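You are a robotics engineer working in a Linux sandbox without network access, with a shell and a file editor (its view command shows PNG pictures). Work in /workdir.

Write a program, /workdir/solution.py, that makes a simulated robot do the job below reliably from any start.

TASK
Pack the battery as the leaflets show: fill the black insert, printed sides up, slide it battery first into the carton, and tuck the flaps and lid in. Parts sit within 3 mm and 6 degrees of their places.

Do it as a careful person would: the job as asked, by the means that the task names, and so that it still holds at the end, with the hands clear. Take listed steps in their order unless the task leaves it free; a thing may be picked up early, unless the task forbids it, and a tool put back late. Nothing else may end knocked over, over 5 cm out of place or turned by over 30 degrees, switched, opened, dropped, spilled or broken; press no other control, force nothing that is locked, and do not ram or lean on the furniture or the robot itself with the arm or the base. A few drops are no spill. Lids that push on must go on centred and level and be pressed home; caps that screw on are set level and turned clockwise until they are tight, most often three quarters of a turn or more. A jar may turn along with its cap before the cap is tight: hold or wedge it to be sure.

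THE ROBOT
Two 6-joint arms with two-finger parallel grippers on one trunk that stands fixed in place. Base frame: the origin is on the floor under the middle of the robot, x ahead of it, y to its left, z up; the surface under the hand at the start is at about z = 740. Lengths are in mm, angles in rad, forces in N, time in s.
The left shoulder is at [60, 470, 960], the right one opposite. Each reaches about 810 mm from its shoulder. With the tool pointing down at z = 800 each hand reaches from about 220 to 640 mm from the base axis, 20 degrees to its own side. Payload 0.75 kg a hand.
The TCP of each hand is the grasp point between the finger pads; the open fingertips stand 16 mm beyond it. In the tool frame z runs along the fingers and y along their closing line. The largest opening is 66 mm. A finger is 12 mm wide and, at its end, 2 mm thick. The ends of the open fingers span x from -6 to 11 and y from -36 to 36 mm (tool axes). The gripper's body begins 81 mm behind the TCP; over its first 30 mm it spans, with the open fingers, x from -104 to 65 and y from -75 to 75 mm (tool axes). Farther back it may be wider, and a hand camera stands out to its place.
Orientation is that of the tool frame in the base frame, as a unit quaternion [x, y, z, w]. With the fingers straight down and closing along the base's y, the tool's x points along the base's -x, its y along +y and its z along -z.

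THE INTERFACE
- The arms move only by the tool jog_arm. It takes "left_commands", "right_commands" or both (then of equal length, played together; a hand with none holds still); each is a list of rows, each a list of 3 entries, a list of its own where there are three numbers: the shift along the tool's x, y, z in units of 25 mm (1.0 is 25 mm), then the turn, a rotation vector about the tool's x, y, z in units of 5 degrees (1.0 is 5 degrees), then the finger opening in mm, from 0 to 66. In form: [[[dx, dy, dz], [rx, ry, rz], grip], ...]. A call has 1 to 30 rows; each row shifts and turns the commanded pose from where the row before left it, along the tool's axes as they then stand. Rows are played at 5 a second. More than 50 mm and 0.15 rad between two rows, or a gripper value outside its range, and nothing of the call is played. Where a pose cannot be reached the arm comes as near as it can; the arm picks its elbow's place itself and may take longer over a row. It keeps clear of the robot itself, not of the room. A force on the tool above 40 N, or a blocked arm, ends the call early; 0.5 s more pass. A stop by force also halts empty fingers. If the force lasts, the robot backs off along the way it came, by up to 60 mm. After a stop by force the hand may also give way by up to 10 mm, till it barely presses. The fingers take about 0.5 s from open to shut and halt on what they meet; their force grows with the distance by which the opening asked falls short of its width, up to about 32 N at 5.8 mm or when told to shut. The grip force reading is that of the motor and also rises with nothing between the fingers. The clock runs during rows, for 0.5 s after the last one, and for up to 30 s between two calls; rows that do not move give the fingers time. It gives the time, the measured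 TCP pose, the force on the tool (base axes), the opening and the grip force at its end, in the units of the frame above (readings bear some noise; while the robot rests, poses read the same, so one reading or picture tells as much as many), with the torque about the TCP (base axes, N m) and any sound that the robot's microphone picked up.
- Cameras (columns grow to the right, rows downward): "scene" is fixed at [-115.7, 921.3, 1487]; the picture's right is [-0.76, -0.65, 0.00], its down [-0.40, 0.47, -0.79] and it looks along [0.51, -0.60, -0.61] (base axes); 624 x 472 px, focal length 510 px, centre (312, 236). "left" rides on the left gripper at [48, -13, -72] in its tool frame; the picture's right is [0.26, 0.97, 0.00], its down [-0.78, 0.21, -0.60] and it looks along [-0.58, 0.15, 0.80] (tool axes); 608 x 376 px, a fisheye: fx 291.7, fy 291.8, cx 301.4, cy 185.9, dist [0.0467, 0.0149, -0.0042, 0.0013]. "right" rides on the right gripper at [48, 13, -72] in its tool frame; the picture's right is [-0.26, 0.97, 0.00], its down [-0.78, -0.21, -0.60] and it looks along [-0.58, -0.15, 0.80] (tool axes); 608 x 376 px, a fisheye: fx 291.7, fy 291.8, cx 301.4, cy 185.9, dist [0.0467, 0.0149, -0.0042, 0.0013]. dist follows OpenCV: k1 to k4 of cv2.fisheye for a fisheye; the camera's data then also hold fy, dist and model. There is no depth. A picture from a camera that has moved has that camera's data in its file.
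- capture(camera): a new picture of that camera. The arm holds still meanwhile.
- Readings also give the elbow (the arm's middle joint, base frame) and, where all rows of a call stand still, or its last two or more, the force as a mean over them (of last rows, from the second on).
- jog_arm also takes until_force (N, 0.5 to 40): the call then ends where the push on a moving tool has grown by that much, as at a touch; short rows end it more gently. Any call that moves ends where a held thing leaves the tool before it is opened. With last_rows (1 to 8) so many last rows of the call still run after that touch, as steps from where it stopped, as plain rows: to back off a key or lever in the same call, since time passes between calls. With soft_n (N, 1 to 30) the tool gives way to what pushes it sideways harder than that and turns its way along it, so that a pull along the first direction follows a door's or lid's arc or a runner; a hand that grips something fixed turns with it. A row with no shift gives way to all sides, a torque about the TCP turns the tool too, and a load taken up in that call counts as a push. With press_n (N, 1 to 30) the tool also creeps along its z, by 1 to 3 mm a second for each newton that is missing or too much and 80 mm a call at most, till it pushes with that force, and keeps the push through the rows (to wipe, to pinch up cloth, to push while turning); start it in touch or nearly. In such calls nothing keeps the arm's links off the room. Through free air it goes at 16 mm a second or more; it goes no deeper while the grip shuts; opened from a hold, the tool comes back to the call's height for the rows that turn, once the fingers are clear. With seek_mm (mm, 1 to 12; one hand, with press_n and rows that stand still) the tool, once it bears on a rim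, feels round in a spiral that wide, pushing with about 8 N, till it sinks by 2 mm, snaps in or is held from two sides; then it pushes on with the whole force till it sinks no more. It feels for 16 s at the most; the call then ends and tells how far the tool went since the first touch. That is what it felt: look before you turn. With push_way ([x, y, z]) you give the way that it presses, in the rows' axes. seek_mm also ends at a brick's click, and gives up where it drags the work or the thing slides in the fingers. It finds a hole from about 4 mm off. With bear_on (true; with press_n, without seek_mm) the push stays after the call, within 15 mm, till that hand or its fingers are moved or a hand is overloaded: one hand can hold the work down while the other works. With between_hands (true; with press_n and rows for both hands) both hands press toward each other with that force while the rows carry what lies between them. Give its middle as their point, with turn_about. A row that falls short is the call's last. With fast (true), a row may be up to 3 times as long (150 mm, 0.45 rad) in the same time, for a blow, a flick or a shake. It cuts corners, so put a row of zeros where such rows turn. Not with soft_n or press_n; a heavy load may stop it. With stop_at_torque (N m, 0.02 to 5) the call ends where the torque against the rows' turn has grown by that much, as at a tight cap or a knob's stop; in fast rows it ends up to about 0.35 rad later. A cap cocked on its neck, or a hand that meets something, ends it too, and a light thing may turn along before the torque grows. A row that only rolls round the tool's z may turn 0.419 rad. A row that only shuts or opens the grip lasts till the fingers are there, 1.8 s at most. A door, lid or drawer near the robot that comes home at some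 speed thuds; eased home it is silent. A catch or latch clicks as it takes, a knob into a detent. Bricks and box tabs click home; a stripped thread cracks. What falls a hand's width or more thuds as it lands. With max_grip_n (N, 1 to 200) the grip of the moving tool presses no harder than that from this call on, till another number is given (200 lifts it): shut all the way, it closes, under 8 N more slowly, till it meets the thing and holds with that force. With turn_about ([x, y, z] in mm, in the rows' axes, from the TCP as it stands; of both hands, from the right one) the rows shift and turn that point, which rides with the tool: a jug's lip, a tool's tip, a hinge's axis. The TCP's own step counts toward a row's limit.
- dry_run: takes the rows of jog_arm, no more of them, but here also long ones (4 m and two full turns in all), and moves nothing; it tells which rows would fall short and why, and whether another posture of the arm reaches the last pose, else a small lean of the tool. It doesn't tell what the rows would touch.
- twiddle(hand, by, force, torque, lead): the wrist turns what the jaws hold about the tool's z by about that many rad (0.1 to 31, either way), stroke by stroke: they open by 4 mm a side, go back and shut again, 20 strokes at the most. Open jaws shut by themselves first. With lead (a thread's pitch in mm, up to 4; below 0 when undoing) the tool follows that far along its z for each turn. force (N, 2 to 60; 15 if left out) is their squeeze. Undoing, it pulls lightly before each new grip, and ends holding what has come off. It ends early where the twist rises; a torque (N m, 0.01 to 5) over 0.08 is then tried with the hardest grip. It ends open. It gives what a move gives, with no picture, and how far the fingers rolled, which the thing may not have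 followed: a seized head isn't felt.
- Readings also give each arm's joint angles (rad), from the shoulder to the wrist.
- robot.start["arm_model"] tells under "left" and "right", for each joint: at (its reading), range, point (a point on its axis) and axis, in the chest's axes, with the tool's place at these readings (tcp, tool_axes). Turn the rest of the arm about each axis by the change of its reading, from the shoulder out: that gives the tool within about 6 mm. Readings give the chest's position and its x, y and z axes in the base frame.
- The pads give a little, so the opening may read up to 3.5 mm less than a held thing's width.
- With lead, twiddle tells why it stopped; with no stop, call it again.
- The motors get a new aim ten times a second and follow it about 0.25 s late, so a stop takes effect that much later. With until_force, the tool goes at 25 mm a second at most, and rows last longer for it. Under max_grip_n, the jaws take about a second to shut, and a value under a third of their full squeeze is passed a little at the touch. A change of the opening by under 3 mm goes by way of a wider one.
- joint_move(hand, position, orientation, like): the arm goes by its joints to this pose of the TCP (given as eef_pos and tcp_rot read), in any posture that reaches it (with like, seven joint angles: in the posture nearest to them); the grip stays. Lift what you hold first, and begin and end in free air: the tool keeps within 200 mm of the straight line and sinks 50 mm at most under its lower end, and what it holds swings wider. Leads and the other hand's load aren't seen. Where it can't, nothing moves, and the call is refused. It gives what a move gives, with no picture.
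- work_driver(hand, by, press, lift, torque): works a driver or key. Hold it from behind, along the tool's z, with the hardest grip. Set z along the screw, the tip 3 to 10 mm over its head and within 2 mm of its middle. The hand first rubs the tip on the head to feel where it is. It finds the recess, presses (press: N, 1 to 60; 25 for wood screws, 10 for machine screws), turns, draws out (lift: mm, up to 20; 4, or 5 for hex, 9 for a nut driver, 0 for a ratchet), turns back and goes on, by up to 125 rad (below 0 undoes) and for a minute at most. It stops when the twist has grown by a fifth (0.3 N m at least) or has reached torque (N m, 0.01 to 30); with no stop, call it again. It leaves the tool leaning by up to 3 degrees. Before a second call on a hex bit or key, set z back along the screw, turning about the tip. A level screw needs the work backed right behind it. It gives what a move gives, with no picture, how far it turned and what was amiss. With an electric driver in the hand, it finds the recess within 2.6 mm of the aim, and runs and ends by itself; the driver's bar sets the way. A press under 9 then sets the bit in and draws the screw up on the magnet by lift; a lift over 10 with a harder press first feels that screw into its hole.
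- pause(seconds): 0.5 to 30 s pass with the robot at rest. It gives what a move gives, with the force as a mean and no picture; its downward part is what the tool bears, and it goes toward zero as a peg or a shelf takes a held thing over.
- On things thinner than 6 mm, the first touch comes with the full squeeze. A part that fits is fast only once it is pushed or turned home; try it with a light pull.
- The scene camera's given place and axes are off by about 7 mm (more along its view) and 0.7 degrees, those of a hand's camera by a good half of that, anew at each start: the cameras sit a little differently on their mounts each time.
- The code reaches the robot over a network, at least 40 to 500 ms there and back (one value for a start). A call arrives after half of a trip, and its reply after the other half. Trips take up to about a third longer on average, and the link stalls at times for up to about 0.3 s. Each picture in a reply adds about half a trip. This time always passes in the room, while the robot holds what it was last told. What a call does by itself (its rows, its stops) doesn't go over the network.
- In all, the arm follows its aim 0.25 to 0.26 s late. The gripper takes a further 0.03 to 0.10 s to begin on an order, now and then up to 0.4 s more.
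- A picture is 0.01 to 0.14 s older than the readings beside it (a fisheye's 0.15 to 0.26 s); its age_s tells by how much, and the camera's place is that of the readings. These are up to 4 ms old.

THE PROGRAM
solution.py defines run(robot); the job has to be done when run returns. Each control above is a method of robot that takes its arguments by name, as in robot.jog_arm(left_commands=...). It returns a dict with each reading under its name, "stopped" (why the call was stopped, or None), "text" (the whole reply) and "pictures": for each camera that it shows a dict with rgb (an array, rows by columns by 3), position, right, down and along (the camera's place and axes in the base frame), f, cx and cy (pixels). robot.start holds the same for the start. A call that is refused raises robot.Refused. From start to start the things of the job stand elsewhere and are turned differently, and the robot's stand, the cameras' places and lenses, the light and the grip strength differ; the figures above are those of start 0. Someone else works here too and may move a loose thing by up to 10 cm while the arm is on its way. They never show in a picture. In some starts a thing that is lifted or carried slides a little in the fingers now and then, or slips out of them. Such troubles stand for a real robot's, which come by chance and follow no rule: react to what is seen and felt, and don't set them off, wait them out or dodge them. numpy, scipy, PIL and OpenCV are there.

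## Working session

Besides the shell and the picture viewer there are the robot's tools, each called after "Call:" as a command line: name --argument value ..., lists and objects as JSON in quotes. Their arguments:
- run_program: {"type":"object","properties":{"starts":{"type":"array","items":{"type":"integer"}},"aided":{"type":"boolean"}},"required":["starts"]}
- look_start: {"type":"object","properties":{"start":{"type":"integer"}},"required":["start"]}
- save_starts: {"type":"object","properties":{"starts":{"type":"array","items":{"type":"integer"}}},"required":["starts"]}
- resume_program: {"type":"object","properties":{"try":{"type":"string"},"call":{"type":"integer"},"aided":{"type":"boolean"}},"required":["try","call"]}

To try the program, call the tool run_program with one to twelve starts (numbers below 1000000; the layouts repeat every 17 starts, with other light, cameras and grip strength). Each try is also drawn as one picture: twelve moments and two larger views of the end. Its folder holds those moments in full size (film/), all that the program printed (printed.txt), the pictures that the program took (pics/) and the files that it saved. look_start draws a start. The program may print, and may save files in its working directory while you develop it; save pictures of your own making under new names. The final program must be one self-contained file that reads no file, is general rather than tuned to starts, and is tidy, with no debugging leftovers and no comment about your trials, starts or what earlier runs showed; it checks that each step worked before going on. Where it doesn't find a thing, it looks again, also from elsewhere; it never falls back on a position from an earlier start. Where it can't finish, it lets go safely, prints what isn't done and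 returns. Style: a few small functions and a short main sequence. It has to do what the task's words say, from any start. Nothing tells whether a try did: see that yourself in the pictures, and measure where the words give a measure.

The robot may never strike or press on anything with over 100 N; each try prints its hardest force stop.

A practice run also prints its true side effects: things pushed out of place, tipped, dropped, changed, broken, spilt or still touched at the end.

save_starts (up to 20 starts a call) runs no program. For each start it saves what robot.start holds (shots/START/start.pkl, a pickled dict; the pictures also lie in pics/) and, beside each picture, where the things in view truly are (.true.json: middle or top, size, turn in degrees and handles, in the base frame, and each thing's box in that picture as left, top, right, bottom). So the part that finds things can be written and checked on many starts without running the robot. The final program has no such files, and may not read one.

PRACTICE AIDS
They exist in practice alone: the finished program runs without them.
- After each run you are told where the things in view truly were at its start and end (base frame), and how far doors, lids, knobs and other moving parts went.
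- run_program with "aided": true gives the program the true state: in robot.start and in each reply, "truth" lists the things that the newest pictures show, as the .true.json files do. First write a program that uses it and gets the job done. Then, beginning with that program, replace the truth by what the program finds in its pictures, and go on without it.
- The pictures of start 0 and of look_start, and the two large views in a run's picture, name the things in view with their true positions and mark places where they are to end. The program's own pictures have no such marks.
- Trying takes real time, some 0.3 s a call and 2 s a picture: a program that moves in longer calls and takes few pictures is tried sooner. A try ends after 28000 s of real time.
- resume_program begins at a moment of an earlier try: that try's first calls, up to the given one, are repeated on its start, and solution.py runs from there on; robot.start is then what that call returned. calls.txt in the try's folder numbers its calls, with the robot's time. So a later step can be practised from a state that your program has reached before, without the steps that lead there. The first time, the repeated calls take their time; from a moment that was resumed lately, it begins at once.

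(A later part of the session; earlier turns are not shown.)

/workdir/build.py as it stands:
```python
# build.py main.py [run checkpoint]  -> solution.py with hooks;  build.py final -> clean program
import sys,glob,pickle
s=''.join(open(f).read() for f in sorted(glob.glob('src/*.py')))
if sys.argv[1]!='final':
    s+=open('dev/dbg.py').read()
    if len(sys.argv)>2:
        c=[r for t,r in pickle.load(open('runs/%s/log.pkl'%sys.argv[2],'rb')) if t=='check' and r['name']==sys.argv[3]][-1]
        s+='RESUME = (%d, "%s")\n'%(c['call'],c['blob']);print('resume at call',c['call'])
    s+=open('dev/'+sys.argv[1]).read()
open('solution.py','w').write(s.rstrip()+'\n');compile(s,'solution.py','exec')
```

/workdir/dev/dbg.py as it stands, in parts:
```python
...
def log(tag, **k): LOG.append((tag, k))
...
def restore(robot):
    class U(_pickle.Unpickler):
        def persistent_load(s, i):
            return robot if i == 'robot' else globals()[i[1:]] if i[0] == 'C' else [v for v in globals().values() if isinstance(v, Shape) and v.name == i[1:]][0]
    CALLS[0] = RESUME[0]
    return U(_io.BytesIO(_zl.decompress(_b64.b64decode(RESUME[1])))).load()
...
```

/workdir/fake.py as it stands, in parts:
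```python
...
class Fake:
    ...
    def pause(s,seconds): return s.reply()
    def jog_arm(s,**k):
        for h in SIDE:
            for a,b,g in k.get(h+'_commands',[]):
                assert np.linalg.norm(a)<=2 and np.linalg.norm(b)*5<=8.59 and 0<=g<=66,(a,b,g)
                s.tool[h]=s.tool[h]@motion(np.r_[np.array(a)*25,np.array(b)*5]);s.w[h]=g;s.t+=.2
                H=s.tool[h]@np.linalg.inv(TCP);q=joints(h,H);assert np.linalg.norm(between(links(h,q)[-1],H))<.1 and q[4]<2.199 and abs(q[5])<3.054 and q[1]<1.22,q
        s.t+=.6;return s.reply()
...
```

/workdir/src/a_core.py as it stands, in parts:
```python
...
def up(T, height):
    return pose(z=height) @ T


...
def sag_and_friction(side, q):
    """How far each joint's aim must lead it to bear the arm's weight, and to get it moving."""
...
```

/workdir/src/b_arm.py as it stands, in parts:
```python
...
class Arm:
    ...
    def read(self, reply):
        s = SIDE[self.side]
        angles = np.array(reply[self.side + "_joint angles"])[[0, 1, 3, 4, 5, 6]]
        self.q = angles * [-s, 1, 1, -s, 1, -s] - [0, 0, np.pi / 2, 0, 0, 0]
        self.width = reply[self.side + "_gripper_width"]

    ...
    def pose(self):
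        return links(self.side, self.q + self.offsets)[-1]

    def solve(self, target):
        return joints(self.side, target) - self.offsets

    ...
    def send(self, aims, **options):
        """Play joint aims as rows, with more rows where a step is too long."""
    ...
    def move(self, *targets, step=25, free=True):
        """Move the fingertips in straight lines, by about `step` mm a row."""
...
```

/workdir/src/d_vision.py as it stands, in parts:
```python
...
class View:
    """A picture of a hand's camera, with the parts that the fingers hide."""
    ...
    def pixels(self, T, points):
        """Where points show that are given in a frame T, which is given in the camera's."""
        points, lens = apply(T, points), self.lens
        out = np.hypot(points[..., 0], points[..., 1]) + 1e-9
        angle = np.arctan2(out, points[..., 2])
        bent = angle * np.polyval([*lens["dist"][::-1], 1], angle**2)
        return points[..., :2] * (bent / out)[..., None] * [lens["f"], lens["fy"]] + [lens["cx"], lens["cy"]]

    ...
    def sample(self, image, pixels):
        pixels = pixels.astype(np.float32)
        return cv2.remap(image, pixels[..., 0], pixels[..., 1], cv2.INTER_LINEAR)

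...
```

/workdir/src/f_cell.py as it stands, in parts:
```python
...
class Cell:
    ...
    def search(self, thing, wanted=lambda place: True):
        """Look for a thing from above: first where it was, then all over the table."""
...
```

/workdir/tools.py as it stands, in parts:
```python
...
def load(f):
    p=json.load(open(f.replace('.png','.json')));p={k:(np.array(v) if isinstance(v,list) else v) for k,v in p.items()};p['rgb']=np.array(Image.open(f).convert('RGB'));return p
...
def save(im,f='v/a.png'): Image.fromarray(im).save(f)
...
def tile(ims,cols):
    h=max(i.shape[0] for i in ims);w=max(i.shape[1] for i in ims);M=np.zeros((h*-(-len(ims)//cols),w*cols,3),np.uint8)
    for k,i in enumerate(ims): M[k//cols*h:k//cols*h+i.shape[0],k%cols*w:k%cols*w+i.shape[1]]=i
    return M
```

View /workdir/v/a.png

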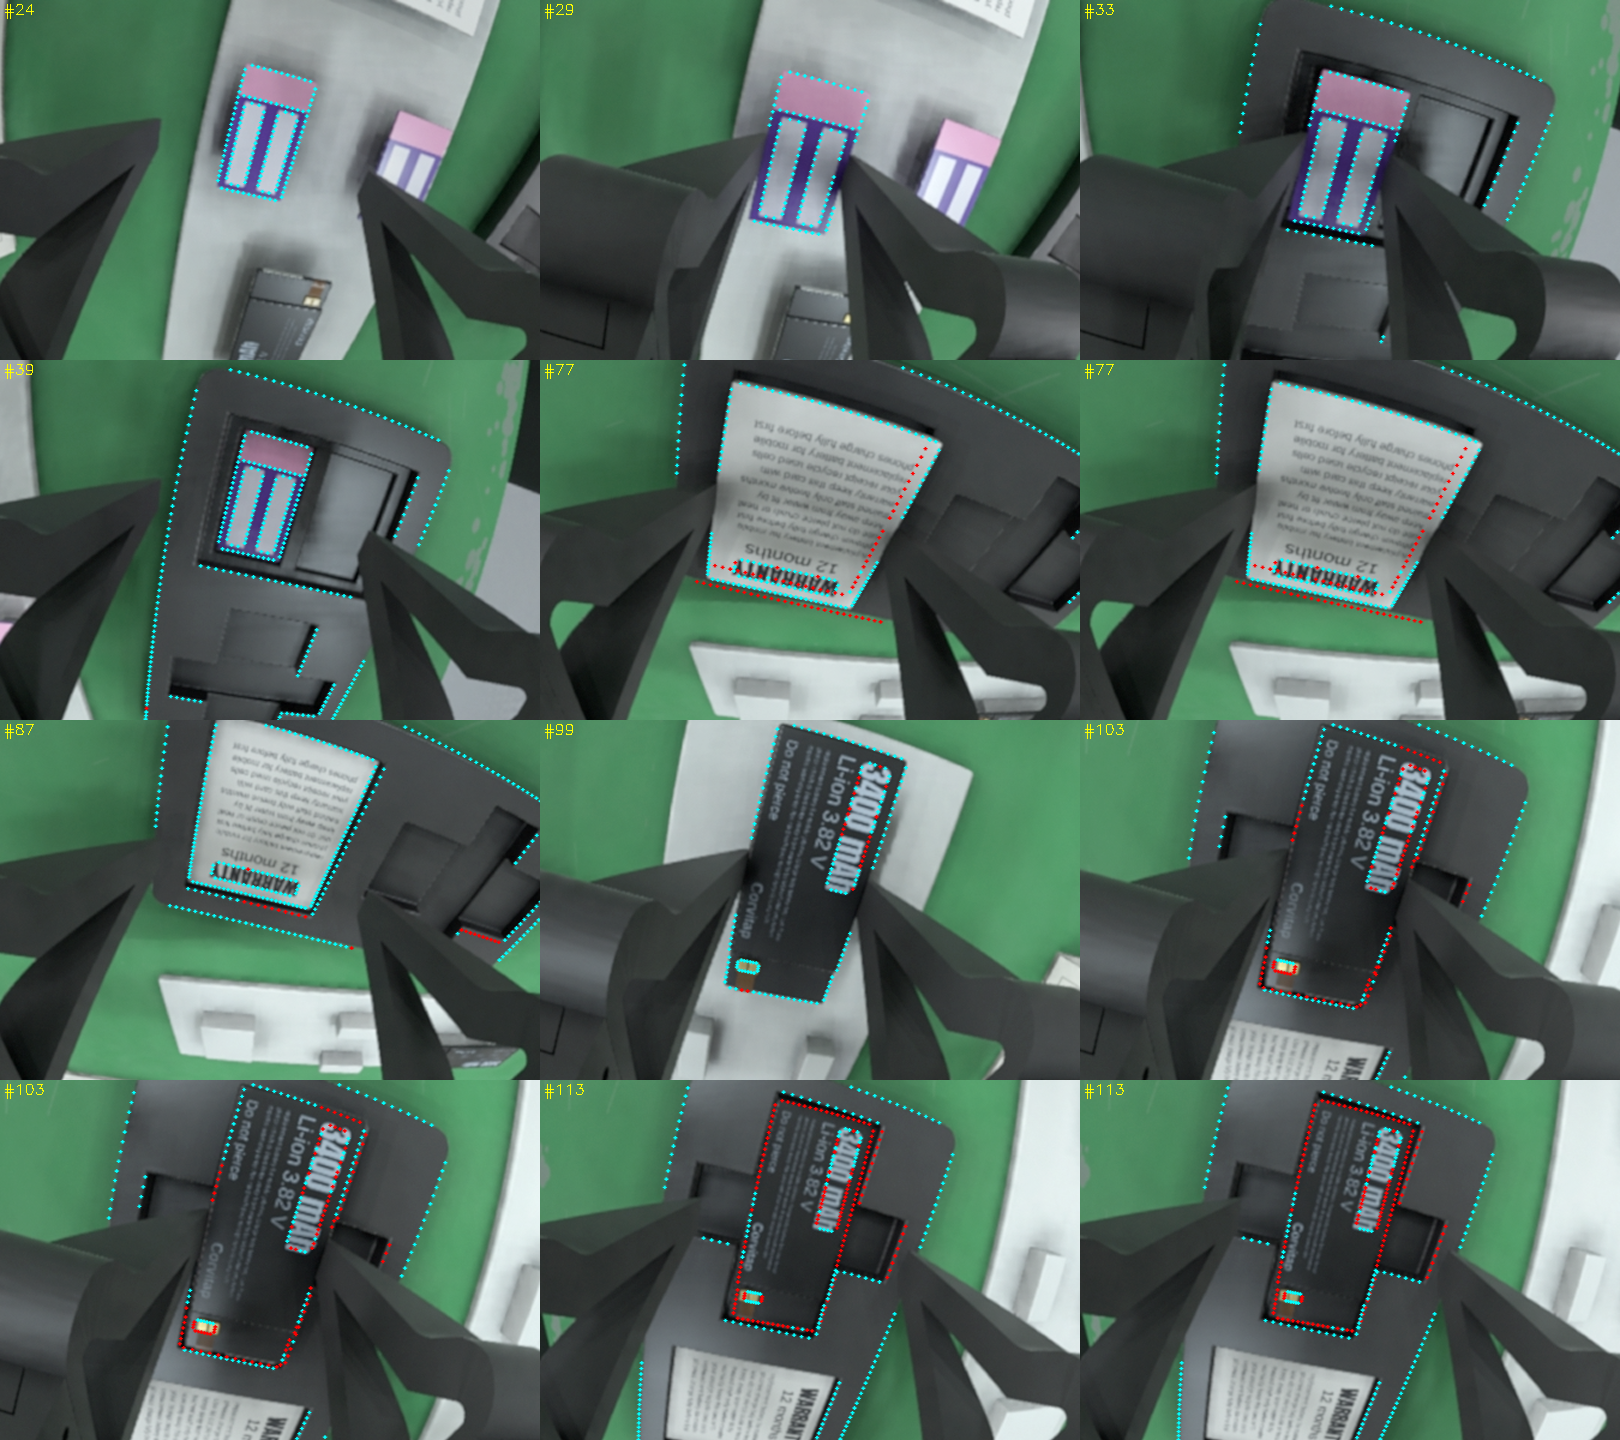

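```bash
cd /workdir; python3 - <<'E'
from off import *
import re
L=pickle.load(open('runs/014_start5/log.pkl','rb'))
def q(text):
    a=np.array(eval(re.search(r'left_joint angles: (\[.*\])',text).group(1)))[[0,1,3,4,5,6]]
    return a*[-1,1,1,-1,1,-1]-[0,0,np.pi/2,0,0,0]
C={r['call']:r['text'] for t,r in L if t=='call'};F={r['call']:r for t,r in L if t=='follow'}
np.set_printoptions(precision=1)
for n in (27,36,38,46,60,62,71,84,86,97,110,112):
    f=F[n-1];sag,fr=sag_and_friction('left',f['q'])
    print(n,'lead',(f['aim']-f['q']-sag-f['trim'][0])*1000,'moved',(q(C[n])-f['q'])*1000,'trim',f['trim'][0]*1000)
print(C[84]);print(F[83]['q'])
for n in range(78,84): f=F[n];print(n,(f['path'][-1]-f['q0'])*1000,(f['q']-f['path'][-1])*1000,f['trim'][1]*1000)
E
```

```text
27 lead [-4.5 13.4 -3.3  1.6 -5.8 -4.1] moved [ 0.  2. -2.  0. -3.  0.] trim [-0.6  3.1 -6.4  0.1  4.  -0. ]
36 lead [  4.5 -14.2   0.3   2.9  -2.9  -7.4] moved [ 0.  0. -2.  0.  0.  0.] trim [ 0.9  2.6 -5.4  0.2  1.4 -1. ]
38 lead [ -0.2 -15.8  -2.9  -0.   -0.6  -2.7] moved [ 0. -2. -2. -2. -3.  0.] trim [ 0.8  2.4 -5.4  0.5  1.1 -1.6]
46 lead [ 0.1 10.6 13.1  1.9 -4.6 -8.3] moved [ 0.  3.  3.  3.  0. -7.] trim [ 0.1  2.2 -5.   0.1  1.4 -0.5]
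60 lead [ 5.6 14.3  4.2 -0.3  1.6 -0.4] moved [ 2.  1. -2.  0.  2.  0.] trim [ 0.   0.4 -1.5  0.8  0.3 -1.1]
62 lead [ -4.1 -19.4   0.5  -4.7  -3.    4.5] moved [ 0.  0. -2. -2.  5.  0.] trim [ 0.2  0.6 -2.1  0.4  0.9 -1.1]
71 lead [ -5.8 -17.3  10.6   2.5  -3.6   1.4] moved [ -2.  -7.   7.   1. -11.   0.] trim [-0.4 -2.3  1.4  0.1 -2.  -0.8]
84 lead [ -3.5 -13.8  -3.2  -0.8  -9.    0.5] moved [-2. -6.  0. -2. -7.  0.] trim [ 0.1 -0.9  1.3  1.7  0.3 -1. ]
86 lead [  6.1 -10.3  -9.2  -1.2  -0.8   2.7] moved [ 0.  0. -3. -2.  5.  0.] trim [ 0.4 -1.1  2.1  1.2  0.3 -1. ]
97 lead [ 0.5 14.7  0.  -0.5  2.9 -0.5] moved [0. 3. 1. 4. 2. 0.] trim [ 0.9  0.9 -1.6  0.3  1.  -0.5]
110 lead [ -5.9 -14.2   8.5   2.3  -2.6  -6.4] moved [-3. -2.  2.  5. -2. -9.] trim [ 0.7  0.5 -2.4  0.2 -0.3 -1.8]
112 lead [  7.  -10.4  -8.5  -6.3   2.9  11.3] moved [ 0. -2.  0.  0.  0.  0.] trim [ 0.5  0.3 -2.2  0.4 -0.4 -2.2]
time: 135.6
left_eef_pos: [325.1, 72.7, 778.0]
left_tcp_rot: [0.13, 0.986, 0.006, 0.108]
left_wrist_force: [2.8, -5.2, -5.9]
left_mean force: [2.08, -3.55, -5.19]
left_wrist_torque: [0.11, -0.01, 0.09]
left_gripper_width: 60.2
left_grasp_force: 0.1
left_joint angles: [1.058, 0.628, 0.0, 1.649, -0.262, 0.761, 0.974]
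left_elbow: [168.0, 273.4, 1167.1]
right_eef_pos: [331.3, -430.1, 1001.4]
right_tcp_rot: [-0.001, 1.0, 0.0, -0.009]
right_wrist_force: [0.6, 0.6, 0.7]
right_mean force: [0.17, 0.27, 0.21]
right_wrist_torque: [-0.01, 0.0, -0.01]
right_gripper_width: 66.0
right_grasp_force: 0.1
right_joint angles: [0.145, -0.246, 0.0, 2.033, 0.002, 1.372, 0.141]
right_elbow: [44.9, -469.9, 1268.2]
left joints allow a turn about the tool's z of: [4.014, -2.094]
chest position: [0.0, 0.1, 960.1]
chest axes: [[1.0, 0.0, 0.0], [0.0, 1.0, 0.0], [0.0, 0.0, 1.0]]
[-1.1  0.6  0.1  0.3  0.8 -1. ]
78 [ -0.7  24.2 -17.2  10.6   2.   -8.5] [-3.3  1.8  0.2  5.4  2.  -3.5] [0.4 0.5 1.1 1.2 1.1 1.1]
79 [ 3.3 -1.8 -0.2 -5.4 -2.   3.5] [-1.3 -1.2  0.2 -1.6 -3.   1.5] [0.3 0.4 1.1 0.9 1.  1. ]
80 [ 1.3  1.2 -0.2  1.6  3.  -1.5] [ 0.7 -3.2  0.2 -1.6 -5.   1.5] [0.3 0.3 1.1 0.9 0.9 0.9]
81 [-0.7  3.2 -0.2  1.6  5.  -1.5] [ 0.7 -3.2  2.2 -1.6 -3.   1.5] [0.3 0.5 1.1 0.9 1.1 1. ]
82 [-0.7  3.2 -2.2  1.6  3.  -1.5] [ 0.7  0.8  2.2 -1.6  0.  -0.5] [0.3 0.6 1.1 1.  1.2 1.1]
83 [-0.7 -0.8 -2.2  1.6 -0.   0.5] [-1.3  0.8 -3.8  2.4  9.  -0.5] [0.3 0.6 1.2 1.1 1.2 1. ]
```

```bash
cd /workdir; cat > dev/y2.py <<'E'
@guarded
def run(robot):
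    cell, parts = restore(robot); L = cell.left
    L.move(up(L.pose, 20))
    def series(name, f, n=30):
        Q = []; P = []; t0 = LAST['r']['time']
        for i in range(n): L.read(f(i)); Q.append(L.q); P.append(L.pose[:3, 3])
        Q = np.array(Q) * 1000; d = np.diff(Q, axis=0); Q -= Q.mean(0)
        print(name, 'step', d.std(0), 'spread', Q.std(0), 'pos step', np.diff(P, axis=0).std(0), 'dt %.2f' % ((LAST['r']['time'] - t0) / n)); log('series', name=name, Q=Q)
    z = [0, 0, 0]
    series('1 row', lambda i: robot.jog_arm(left_commands=[[z, z, 66]]))
    series('4 rows', lambda i: robot.jog_arm(left_commands=[[z, z, 66]] * 4))
    series('15 rows', lambda i: robot.jog_arm(left_commands=[[z, z, 66]] * 15), 20)
    series('1 row grip', lambda i: robot.jog_arm(left_commands=[[z, z, 40 + 5 * (i % 2)]]))
    series('other', lambda i: robot.jog_arm(right_commands=[[z, z, 66]] * 2), 12)
    series('pause', lambda i: robot.pause(seconds=1), 8)
    series('until', lambda i: robot.jog_arm(left_commands=[[z, z, 40]] * 2, until_force=30), 20)
    series('soft', lambda i: robot.jog_arm(left_commands=[[z, z, 40]] * 2, soft_n=30), 20)
E
python3 build.py y2.py 014_start5 part3
```

```text
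resume at call 113
```

Call:
resume_program --try "runs/014_start5" --call 113

```text
start 5: the program ran to its end; ended at 423 s after 171 calls; force stops 0; side effects: none; picture: runs/015_start5/film.png
truly, at the start (base frame, mm): pocket insert middle [331.0, 127.0, 747.0], turned -102.0 degrees; replacement battery middle [490.0, 247.0, 762.0], turned -91.0 degrees; warranty booklet middle [486.0, 57.0, 761.0], turned -91.0 degrees; adhesive strip pack middle [458.0, 148.0, 761.0], turned -91.0 degrees; adhesive strip pack middle [518.0, 146.0, 761.0], turned -91.0 degrees; open battery carton middle [420.0, 440.0, 780.0], turned 180.0 degrees; dust flap middle [364.0, 332.0, 781.0], turned to 105.0 degrees (shut 0.0, open 150.0); dust flap middle [476.0, 332.0, 781.0], turned to 105.0 degrees (shut 0.0, open 150.0); carton lid middle [420.0, 331.0, 769.0], turned to 100.0 degrees (shut 0.0, open 175.0); tuck tongue middle [420.0, 316.0, 768.0], turned to 80.0 degrees (shut -20.0, open 90.0); parts rest middle [488.0, 157.0, 750.0], turned -91.0 degrees; leaflet middle [728.0, 488.0, 873.0], turned -88.0 degrees
truly, at the end (base frame, mm): pocket insert middle [331.0, 127.0, 747.0], turned -102.0 degrees; replacement battery middle [339.0, 165.0, 749.0], turned -101.0 degrees; warranty booklet middle [321.0, 78.0, 749.0], turned -102.0 degrees; open battery carton middle [420.0, 440.0, 780.0], turned 180.0 degrees; parts rest middle [488.0, 157.0, 750.0], turned -91.0 degrees; tuck tongue middle [420.0, 316.0, 768.0], turned to 80.0 degrees (shut -20.0, open 90.0); carton lid middle [420.0, 331.0, 769.0], turned to 100.0 degrees (shut 0.0, open 175.0); blue cell nest middle [575.0, -423.0, 746.0], turned -90.0 degrees; yellow cell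 nest middle [575.0, -508.0, 746.0], turned -90.0 degrees; white cell nest middle [575.0, -338.0, 746.0], turned -90.0 degrees; leaflet middle [740.0, 30.0, 873.0], turned -88.0 degrees
truly, parts that move: dust flap turns from 0 (shut) to 150 (open) degrees: 105 at the start, 105 to 105 on the way, 105 at the end; dust flap turns from 0 (shut) to 150 (open) degrees: 105 at the start, 105 to 105 on the way, 105 at the end; carton lid turns from 0 (shut) to 175 (open) degrees: 100 at the start, 100 to 100 on the way, 100 at the end; tuck tongue turns from -20 (shut) to 90 (open) degrees: 80 at the start, 80 to 80 on the way, 80 at the end
1 row step [0.18 0.55 0.53 0.   0.36 0.36] spread [0.37 2.09 1.85 0.   0.8  0.98] pos step [0.15 0.2  0.25] dt 0.88
4 rows step [0.   0.61 0.36 0.   0.   0.36] spread [0.   1.81 0.6  0.   0.   0.98] pos step [0.09 0.13 0.26] dt 1.48
15 rows step [0.   0.22 0.   0.   0.   0.45] spread [0.   0.4  0.   0.   0.   0.95] pos step [0.02 0.03 0.09] dt 3.69
1 row grip step [0.   0.36 0.36 0.91 2.51 0.  ] spread [0.   0.96 0.94 1.87 1.71 0.  ] pos step [0.29 0.5  0.2 ] dt 1.01
other step [0.   0.   0.57 0.   0.   0.  ] spread [0.   0.   0.94 0.   0.   0.  ] pos step [0.13 0.18 0.12] dt 1.08
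pause step [0.  0.  0.  0.  0.7 0. ] spread [0.   0.   0.   0.   0.66 0.  ] pos step [0.07 0.13 0.03] dt 1.67
until step [0.   0.   0.45 0.   0.   0.  ] spread [0.   0.   0.92 0.   0.   0.  ] pos step [0.1  0.14 0.1 ] dt 1.08
soft step [0.   0.45 0.   0.   0.45 0.45] spread [0.   0.44 0.   0.   0.99 0.8 ] pos step [0.06 0.1  0.19] dt 1.09
```

```bash
cd /workdir; python3 - <<'E'
from off import *
L=pickle.load(open('runs/015_start5/log.pkl','rb'))
for t,r in L:
    if t=='series' and r['name'] in ('1 row','4 rows','1 row grip'):
        print(r['name']);print((r['Q']-r['Q'][0]).T.round().astype(int))
E
tail -n +84 runs/014_start5/calls.txt | head -3 | cut -c1-600
```

```text
1 row
[[ 0  0  0  0  0 -1 -1 -1 -1 -1 -1 -1 -1 -1 -1 -1 -1 -1 -1 -1 -1 -1 -1 -1 -1 -1 -1 -1 -1 -1]
 [ 0  0  0 -1 -1 -1 -1 -1 -1 -3 -3 -3 -3 -3 -3 -3 -5 -5 -5 -5 -5 -5 -5 -5 -6 -6 -6 -6 -6 -6]
 [ 0  0  0 -1 -1 -1 -1 -1 -3 -3 -3 -3 -3 -3 -3 -5 -5 -5 -5 -5 -5 -5 -5 -5 -5 -5 -5 -5 -5 -5]
 [ 0  0  0  0  0  0  0  0  0  0  0  0  0  0  0  0  0  0  0  0  0  0  0  0  0  0  0  0  0  0]
 [ 0  0  0  0  0  0  2  2  2  2  2  2  2  2  2  2  2  2  2  2  2  2  2  2  2  2  2  2  2  2]
 [ 0  0  0  0  0  0  0  0  0  0  0  0  0  0  0  0  0  0  2  2  2  2  2  2  2  2  2  2  2  2]]
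4 rows
[[ 0  0  0  0  0  0  0  0  0  0  0  0  0  0  0  0  0  0  0  0  0  0  0  0  0  0  0  0  0  0]
 [ 0  0 -2 -2 -2 -2 -2 -2 -2 -2 -4 -4 -4 -4 -4 -4 -4 -4 -4 -4 -4 -6 -6 -6 -6 -6 -6 -6 -6 -6]
 [ 0  0  0  0  0  0  0  0  0  0  0  0  0  0  0  0  0  0  0  0  0  0  0  0  0  0  0 -2 -2 -2]
 [ 0  0  0  0  0  0  0  0  0  0  0  0  0  0  0  0  0  0  0  0  0  0  0  0  0  0  0  0  0  0]
 [ 0  0  0  0  0  0  0  0  0  0  0  0  0  0  0  0  0  0  0  0  0  0  0  0  0  0  0  0  0  0]
 [ 0  0  0  0  0  0  0  0  0  0  0  0  2  2  2  2  2  2  2  2  2  2  2  2  2  2  2  2  2  2]]
1 row grip
[[ 0  0  0  0  0  0  0  0  0  0  0  0  0  0  0  0  0  0  0  0  0  0  0  0  0  0  0  0  0  0]
 [ 0  0  0  0  0  0  0  0  0  0  0 -2 -2 -2 -2 -2 -2 -2 -2 -2 -2 -2 -2 -2 -2 -2 -2 -2 -2 -2]
 [ 0  0  0  0  0  0  0  0  0  0  0  0  0  0  0  0  0  0  0  0  2  2  2  2  2  2  2  2  2  2]
 [ 0  0 -2 -2 -2 -2 -2 -2 -2 -2 -2 -2 -2  2  2  2  2  2  2  2  2  2  2  2  2  2  2  2  2  0]
 [ 0 -1  2  0 -1  4  2 -1 -3  2  0 -1 -3  0 -1 -1  0 -1 -3  0 -1 -3  0 -1 -3  0 -1 -3  2 -1]
 [ 0  0  0  0  0  0  0  0  0  0  0  0  0  0  0  0  0  0  0  0  0  0  0  0  0  0  0  0  0  0]]
84 135.6 s jog_arm
85 137.3 s jog_arm
86 138.8 s jog_arm
```

```bash
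cd /workdir; cat > dev/y2.py <<'E'
@guarded
def run(robot):
    cell, parts = restore(robot); L = cell.left
    L.move(up(L.pose, 20))
    def series(name, f, n=30):
        Q = []; P = []; t0 = LAST['r']['time']
        for i in range(n): L.read(f(i)); Q.append(L.q); P.append(L.pose[:3, 3])
        Q = np.array(Q) * 1000; Q[::2] -= Q[::2].mean(0); Q[1::2] -= Q[1::2].mean(0); d = np.diff(Q, axis=0)
        print(name, 'step', d.std(0), 'spread', Q.std(0), 'dt %.2f' % ((LAST['r']['time'] - t0) / n)); log('series', name=name, Q=Q)
    z = [0, 0, 0]; e = [1e-14] * 3
    series('eps', lambda i: robot.jog_arm(left_commands=[[e, e, 66]] * 4), 16)
    series('grip 4', lambda i: robot.jog_arm(left_commands=[[z, z, 40 + 5 * (i % 2)]] * 4))
    series('grip 1', lambda i: robot.jog_arm(left_commands=[[z, z, 40 + 5 * (i % 2)]]))
    m = lambda i, s=.04: [[0, 0, s * (1 - 2 * (i % 2))], z, 45]
    series('move 1', lambda i: robot.jog_arm(left_commands=[m(i)]))
    series('move 1+1', lambda i: robot.jog_arm(left_commands=[m(i), [z, z, 45]]))
    series('move 1+4', lambda i: robot.jog_arm(left_commands=[m(i)] + [[z, z, 45]] * 4))
    series('move small', lambda i: robot.jog_arm(left_commands=[m(i, .004)]))
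    series('move until', lambda i: robot.jog_arm(left_commands=[m(i)], until_force=35))
E
python3 build.py y2.py 014_start5 part3
```

```text
resume at call 113
```

Call:
resume_program --try "runs/014_start5" --call 113

```text
start 5: the program ran to its end; ended at 444 s after 227 calls; force stops 0; side effects: none; picture: runs/016_start5/film.png
truly, at the start (base frame, mm): pocket insert middle [331.0, 127.0, 747.0], turned -102.0 degrees; replacement battery middle [490.0, 247.0, 762.0], turned -91.0 degrees; warranty booklet middle [486.0, 57.0, 761.0], turned -91.0 degrees; adhesive strip pack middle [458.0, 148.0, 761.0], turned -91.0 degrees; adhesive strip pack middle [518.0, 146.0, 761.0], turned -91.0 degrees; open battery carton middle [420.0, 440.0, 780.0], turned 180.0 degrees; dust flap middle [364.0, 332.0, 781.0], turned to 105.0 degrees (shut 0.0, open 150.0); dust flap middle [476.0, 332.0, 781.0], turned to 105.0 degrees (shut 0.0, open 150.0); carton lid middle [420.0, 331.0, 769.0], turned to 100.0 degrees (shut 0.0, open 175.0); tuck tongue middle [420.0, 316.0, 768.0], turned to 80.0 degrees (shut -20.0, open 90.0); parts rest middle [488.0, 157.0, 750.0], turned -91.0 degrees; leaflet middle [728.0, 488.0, 873.0], turned -88.0 degrees
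truly, at the end (base frame, mm): pocket insert middle [331.0, 127.0, 747.0], turned -102.0 degrees; replacement battery middle [339.0, 165.0, 749.0], turned -101.0 degrees; warranty booklet middle [321.0, 78.0, 749.0], turned -102.0 degrees; open battery carton middle [420.0, 440.0, 780.0], turned 180.0 degrees; parts rest middle [488.0, 157.0, 750.0], turned -91.0 degrees; tuck tongue middle [420.0, 316.0, 768.0], turned to 80.0 degrees (shut -20.0, open 90.0); carton lid middle [420.0, 331.0, 769.0], turned to 100.0 degrees (shut 0.0, open 175.0); blue cell nest middle [575.0, -423.0, 746.0], turned -90.0 degrees; yellow cell nest middle [575.0, -508.0, 746.0], turned -90.0 degrees; white cell nest middle [575.0, -338.0, 746.0], turned -90.0 degrees; leaflet middle [740.0, 30.0, 873.0], turned -88.0 degrees
truly, parts that move: dust flap turns from 0 (shut) to 150 (open) degrees: 105 at the start, 105 to 105 on the way, 105 at the end; dust flap turns from 0 (shut) to 150 (open) degrees: 105 at the start, 105 to 105 on the way, 105 at the end; carton lid turns from 0 (shut) to 175 (open) degrees: 100 at the start, 100 to 100 on the way, 100 at the end; tuck tongue turns from -20 (shut) to 90 (open) degrees: 80 at the start, 80 to 80 on the way, 80 at the end
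eps step [0.25 0.81 0.77 0.   0.5  0.5 ] spread [0.39 2.03 1.82 0.   0.77 0.92] dt 1.48
grip 4 step [0.   0.66 0.61 0.36 2.15 0.  ] spread [0.   2.03 0.94 0.88 1.59 0.  ] dt 1.63
grip 1 step [0.   0.   0.61 0.73 1.57 0.36] spread [0.   0.   1.   1.77 2.12 0.96] dt 1.01
move 1 step [0.   0.36 0.64 0.   1.1  0.  ] spread [0.   0.96 0.84 0.   1.51 0.  ] dt 0.88
move 1+1 step [0.  0.  0.  0.  0.8 0. ] spread [0.   0.   0.   0.   1.28 0.  ] dt 1.08
move 1+4 step [0.   0.   0.   0.   0.69 0.  ] spread [0.   0.   0.   0.   0.88 0.  ] dt 1.68
move small step [0.   0.36 0.36 0.   0.74 0.  ] spread [0.   1.   0.35 0.   0.8  0.  ] dt 0.88
move until step [0.   0.   0.   0.   0.9  0.61] spread [0.   0.   0.   0.   0.96 0.79] dt 0.89
```

```bash
cd /workdir; cat > dev/y2.py <<'E'
@guarded
def run(robot):
    cell, parts = restore(robot); L = cell.left
    L.move(up(L.pose, 20)); A = L.pose; z = [0, 0, 0]; rng = np.random.default_rng(0)
    np.set_printoptions(precision=0)
    def d(r): q = L.q; L.read(r); return (L.q - q) * 1000
    for i in range(8):
        T = pose(*rng.normal(0, 6, 3)) @ A; L.move(T, step=8, free=False); m = (L.q - L.solve(T)) * 1000
        a = d(robot.jog_arm(left_commands=[[z, z, L.grip]] * 4))
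        b = d(robot.jog_arm(left_commands=[[z, z, L.grip]] * 4, max_grip_n=10))
        L.grip = 40 + 5 * (i % 2)
        c = d(robot.jog_arm(left_commands=[[z, z, L.grip]] * 4))
        print('miss', m, 'still', a, 'maxgrip', b, 'grip', c)
    qa, qb = L.solve(A), L.solve(pose(3, 4, 5) @ A)
    for i in range(12):
        q = qb if i % 2 else qa; way = np.sign(qb - qa) * (1 if i % 2 else -1); sag, fr = sag_and_friction('left', q)
        L.send([q + sag + L.trim[0] + way * fr] * 2); m = (L.q - q) * 1000
        print('rep', m, d(robot.jog_arm(left_commands=[[z, z, L.grip]] * 4)) if i > 7 else '')
E
python3 build.py y2.py 014_start5 part3
```

```text
resume at call 113
```

Call:
resume_program --try "runs/014_start5" --call 113

```text
start 5: the program ran to its end; ended at 249 s after 49 calls; force stops 0; side effects: none; picture: runs/017_start5/film.png
truly, at the start (base frame, mm): pocket insert middle [331.0, 127.0, 747.0], turned -102.0 degrees; replacement battery middle [490.0, 247.0, 762.0], turned -91.0 degrees; warranty booklet middle [486.0, 57.0, 761.0], turned -91.0 degrees; adhesive strip pack middle [458.0, 148.0, 761.0], turned -91.0 degrees; adhesive strip pack middle [518.0, 146.0, 761.0], turned -91.0 degrees; open battery carton middle [420.0, 440.0, 780.0], turned 180.0 degrees; dust flap middle [364.0, 332.0, 781.0], turned to 105.0 degrees (shut 0.0, open 150.0); dust flap middle [476.0, 332.0, 781.0], turned to 105.0 degrees (shut 0.0, open 150.0); carton lid middle [420.0, 331.0, 769.0], turned to 100.0 degrees (shut 0.0, open 175.0); tuck tongue middle [420.0, 316.0, 768.0], turned to 80.0 degrees (shut -20.0, open 90.0); parts rest middle [488.0, 157.0, 750.0], turned -91.0 degrees; leaflet middle [728.0, 488.0, 873.0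], turned -88.0 degrees
truly, at the end (base frame, mm): pocket insert middle [331.0, 127.0, 747.0], turned -102.0 degrees; replacement battery middle [339.0, 165.0, 749.0], turned -101.0 degrees; warranty booklet middle [321.0, 78.0, 749.0], turned -102.0 degrees; open battery carton middle [420.0, 440.0, 780.0], turned 180.0 degrees; parts rest middle [488.0, 157.0, 750.0], turned -91.0 degrees; tuck tongue middle [420.0, 316.0, 768.0], turned to 80.0 degrees (shut -20.0, open 90.0); carton lid middle [420.0, 331.0, 769.0], turned to 100.0 degrees (shut 0.0, open 175.0); blue cell nest middle [575.0, -423.0, 746.0], turned -90.0 degrees; yellow cell nest middle [575.0, -508.0, 746.0], turned -90.0 degrees; white cell nest middle [575.0, -338.0, 746.0], turned -90.0 degrees; leaflet middle [740.0, 30.0, 873.0], turned -88.0 degrees
truly, parts that move: dust flap turns from 0 (shut) to 150 (open) degrees: 105 at the start, 105 to 105 on the way, 105 at the end; dust flap turns from 0 (shut) to 150 (open) degrees: 105 at the start, 105 to 105 on the way, 105 at the end; carton lid turns from 0 (shut) to 175 (open) degrees: 100 at the start, 100 to 100 on the way, 100 at the end; tuck tongue turns from -20 (shut) to 90 (open) degrees: 80 at the start, 80 to 80 on the way, 80 at the end
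miss [-0.  4. -5. -1.  4.  1.] still [ 0.  0. -2.  0.  0.  0.] maxgrip [ 0. -2.  0.  0.  2.  0.] grip [ 0. -2. -1.  0. -4.  0.]
miss [ 2.  0.  1.  0. -5. -2.] still [-2.  3. -2. -1. -1.  0.] maxgrip [0. 0. 0. 0. 0. 0.] grip [ 0.  0. -2. -2.  5.  0.]
miss [-0.  5. -0. -3. -3.  2.] still [0. 0. 0. 2. 0. 0.] maxgrip [2. 1. 2. 0. 0. 0.] grip [0. 0. 0. 1. 2. 0.]
miss [ 2. -1.  3. -2. -2.  2.] still [-2. -1.  2.  0.  0.  0.] maxgrip [0. 0. 0. 0. 0. 0.] grip [ 0. -2.  2.  0. -2. -2.]
miss [ -4.   2.   2.   3.  -1. -10.] still [0. 0. 0. 0. 0. 0.] maxgrip [0. 0. 0. 0. 0. 0.] grip [0. 1. 2. 0. 0. 0.]
miss [-3.  2.  4.  6. -3. -8.] still [ 1.  0. -2.  0.  2.  0.] maxgrip [0. 1. 0. 0. 0. 1.] grip [0. 0. 0. 0. 0. 0.]
miss [-4.  0.  5.  3. -5. -9.] still [0. 0. 0. 0. 0. 0.] maxgrip [ 0. -2.  2.  0.  0.  0.] grip [ 2. -2.  3.  0.  0.  3.]
miss [-1.  4.  3.  5. -3. -2.] still [-2.  0.  0.  0.  0.  0.] maxgrip [0. 0. 0. 0. 0. 0.] grip [ 0.  0. -2.  0.  2.  0.]
rep [ -1.  21. -10.   2.  -5.  -3.] 
rep [ 2.  1.  2.  3. -7. -1.] 
rep [ 4.  2.  2.  2. -3.  2.] 
rep [ 2. -1.  6.  1. -8. -1.] 
rep [ 2. -1.  6.  0. -3.  2.] 
rep [ 0. -3.  4. -1. -8. -3.] 
rep [ 4. -3.  6. -2. -5.  2.] 
rep [-4.  1.  1.  4. -1. -3.] 
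rep [-1.  2. -1.  5. -3. -1.] [0. 0. 0. 0. 0. 0.]
rep [-4.  6. -6.  3.  4. -8.] [ 2. -2.  0.  0.  0.  0.]
rep [-1. -1. -1.  4. -5. -1.] [0. 0. 0. 0. 0. 0.]
rep [  0.   1.   2.   3.  -8. -10.] [0. 0. 0. 0. 1. 2.]
```

```bash
cd /workdir; cat > t11.py <<'E'
from off import *
L=pickle.load(open('runs/014_start5/log.pkl','rb'));ims=[]
for n in (91,99):
    r=[r for t,r in L if t=='pic' and r['call']==n][0];T=[f['T'] for t,f in L if t=='fit' and f['call']==n][0]
    v=View(None,r['picture']);X,Y=np.meshgrid(np.arange(-46,46,1/15),np.arange(21,-21,-1/15))
    im=v.sample(r['picture']['rgb'].astype(np.float32),v.pixels(T,np.dstack([X,Y,X*0+4.6])));im=(255*(im/160).clip(0,1)**.8).astype(np.uint8)
    for x in range(-45,46,5): cv2.line(im,((x+46)*15,0),((x+46)*15,14),(255,0,0));cv2.putText(im,str(x),((x+46)*15+2,24),0,.45,(255,0,0))
    for y in range(-20,21,5): cv2.line(im,(0,(21-y)*15),(14,(21-y)*15),(255,0,0));cv2.putText(im,str(y),(16,(21-y)*15+4),0,.45,(255,0,0))
    ims.append(im)
save(tile(ims,1))
E
python3 t11.py
```

```text
(no output)
```

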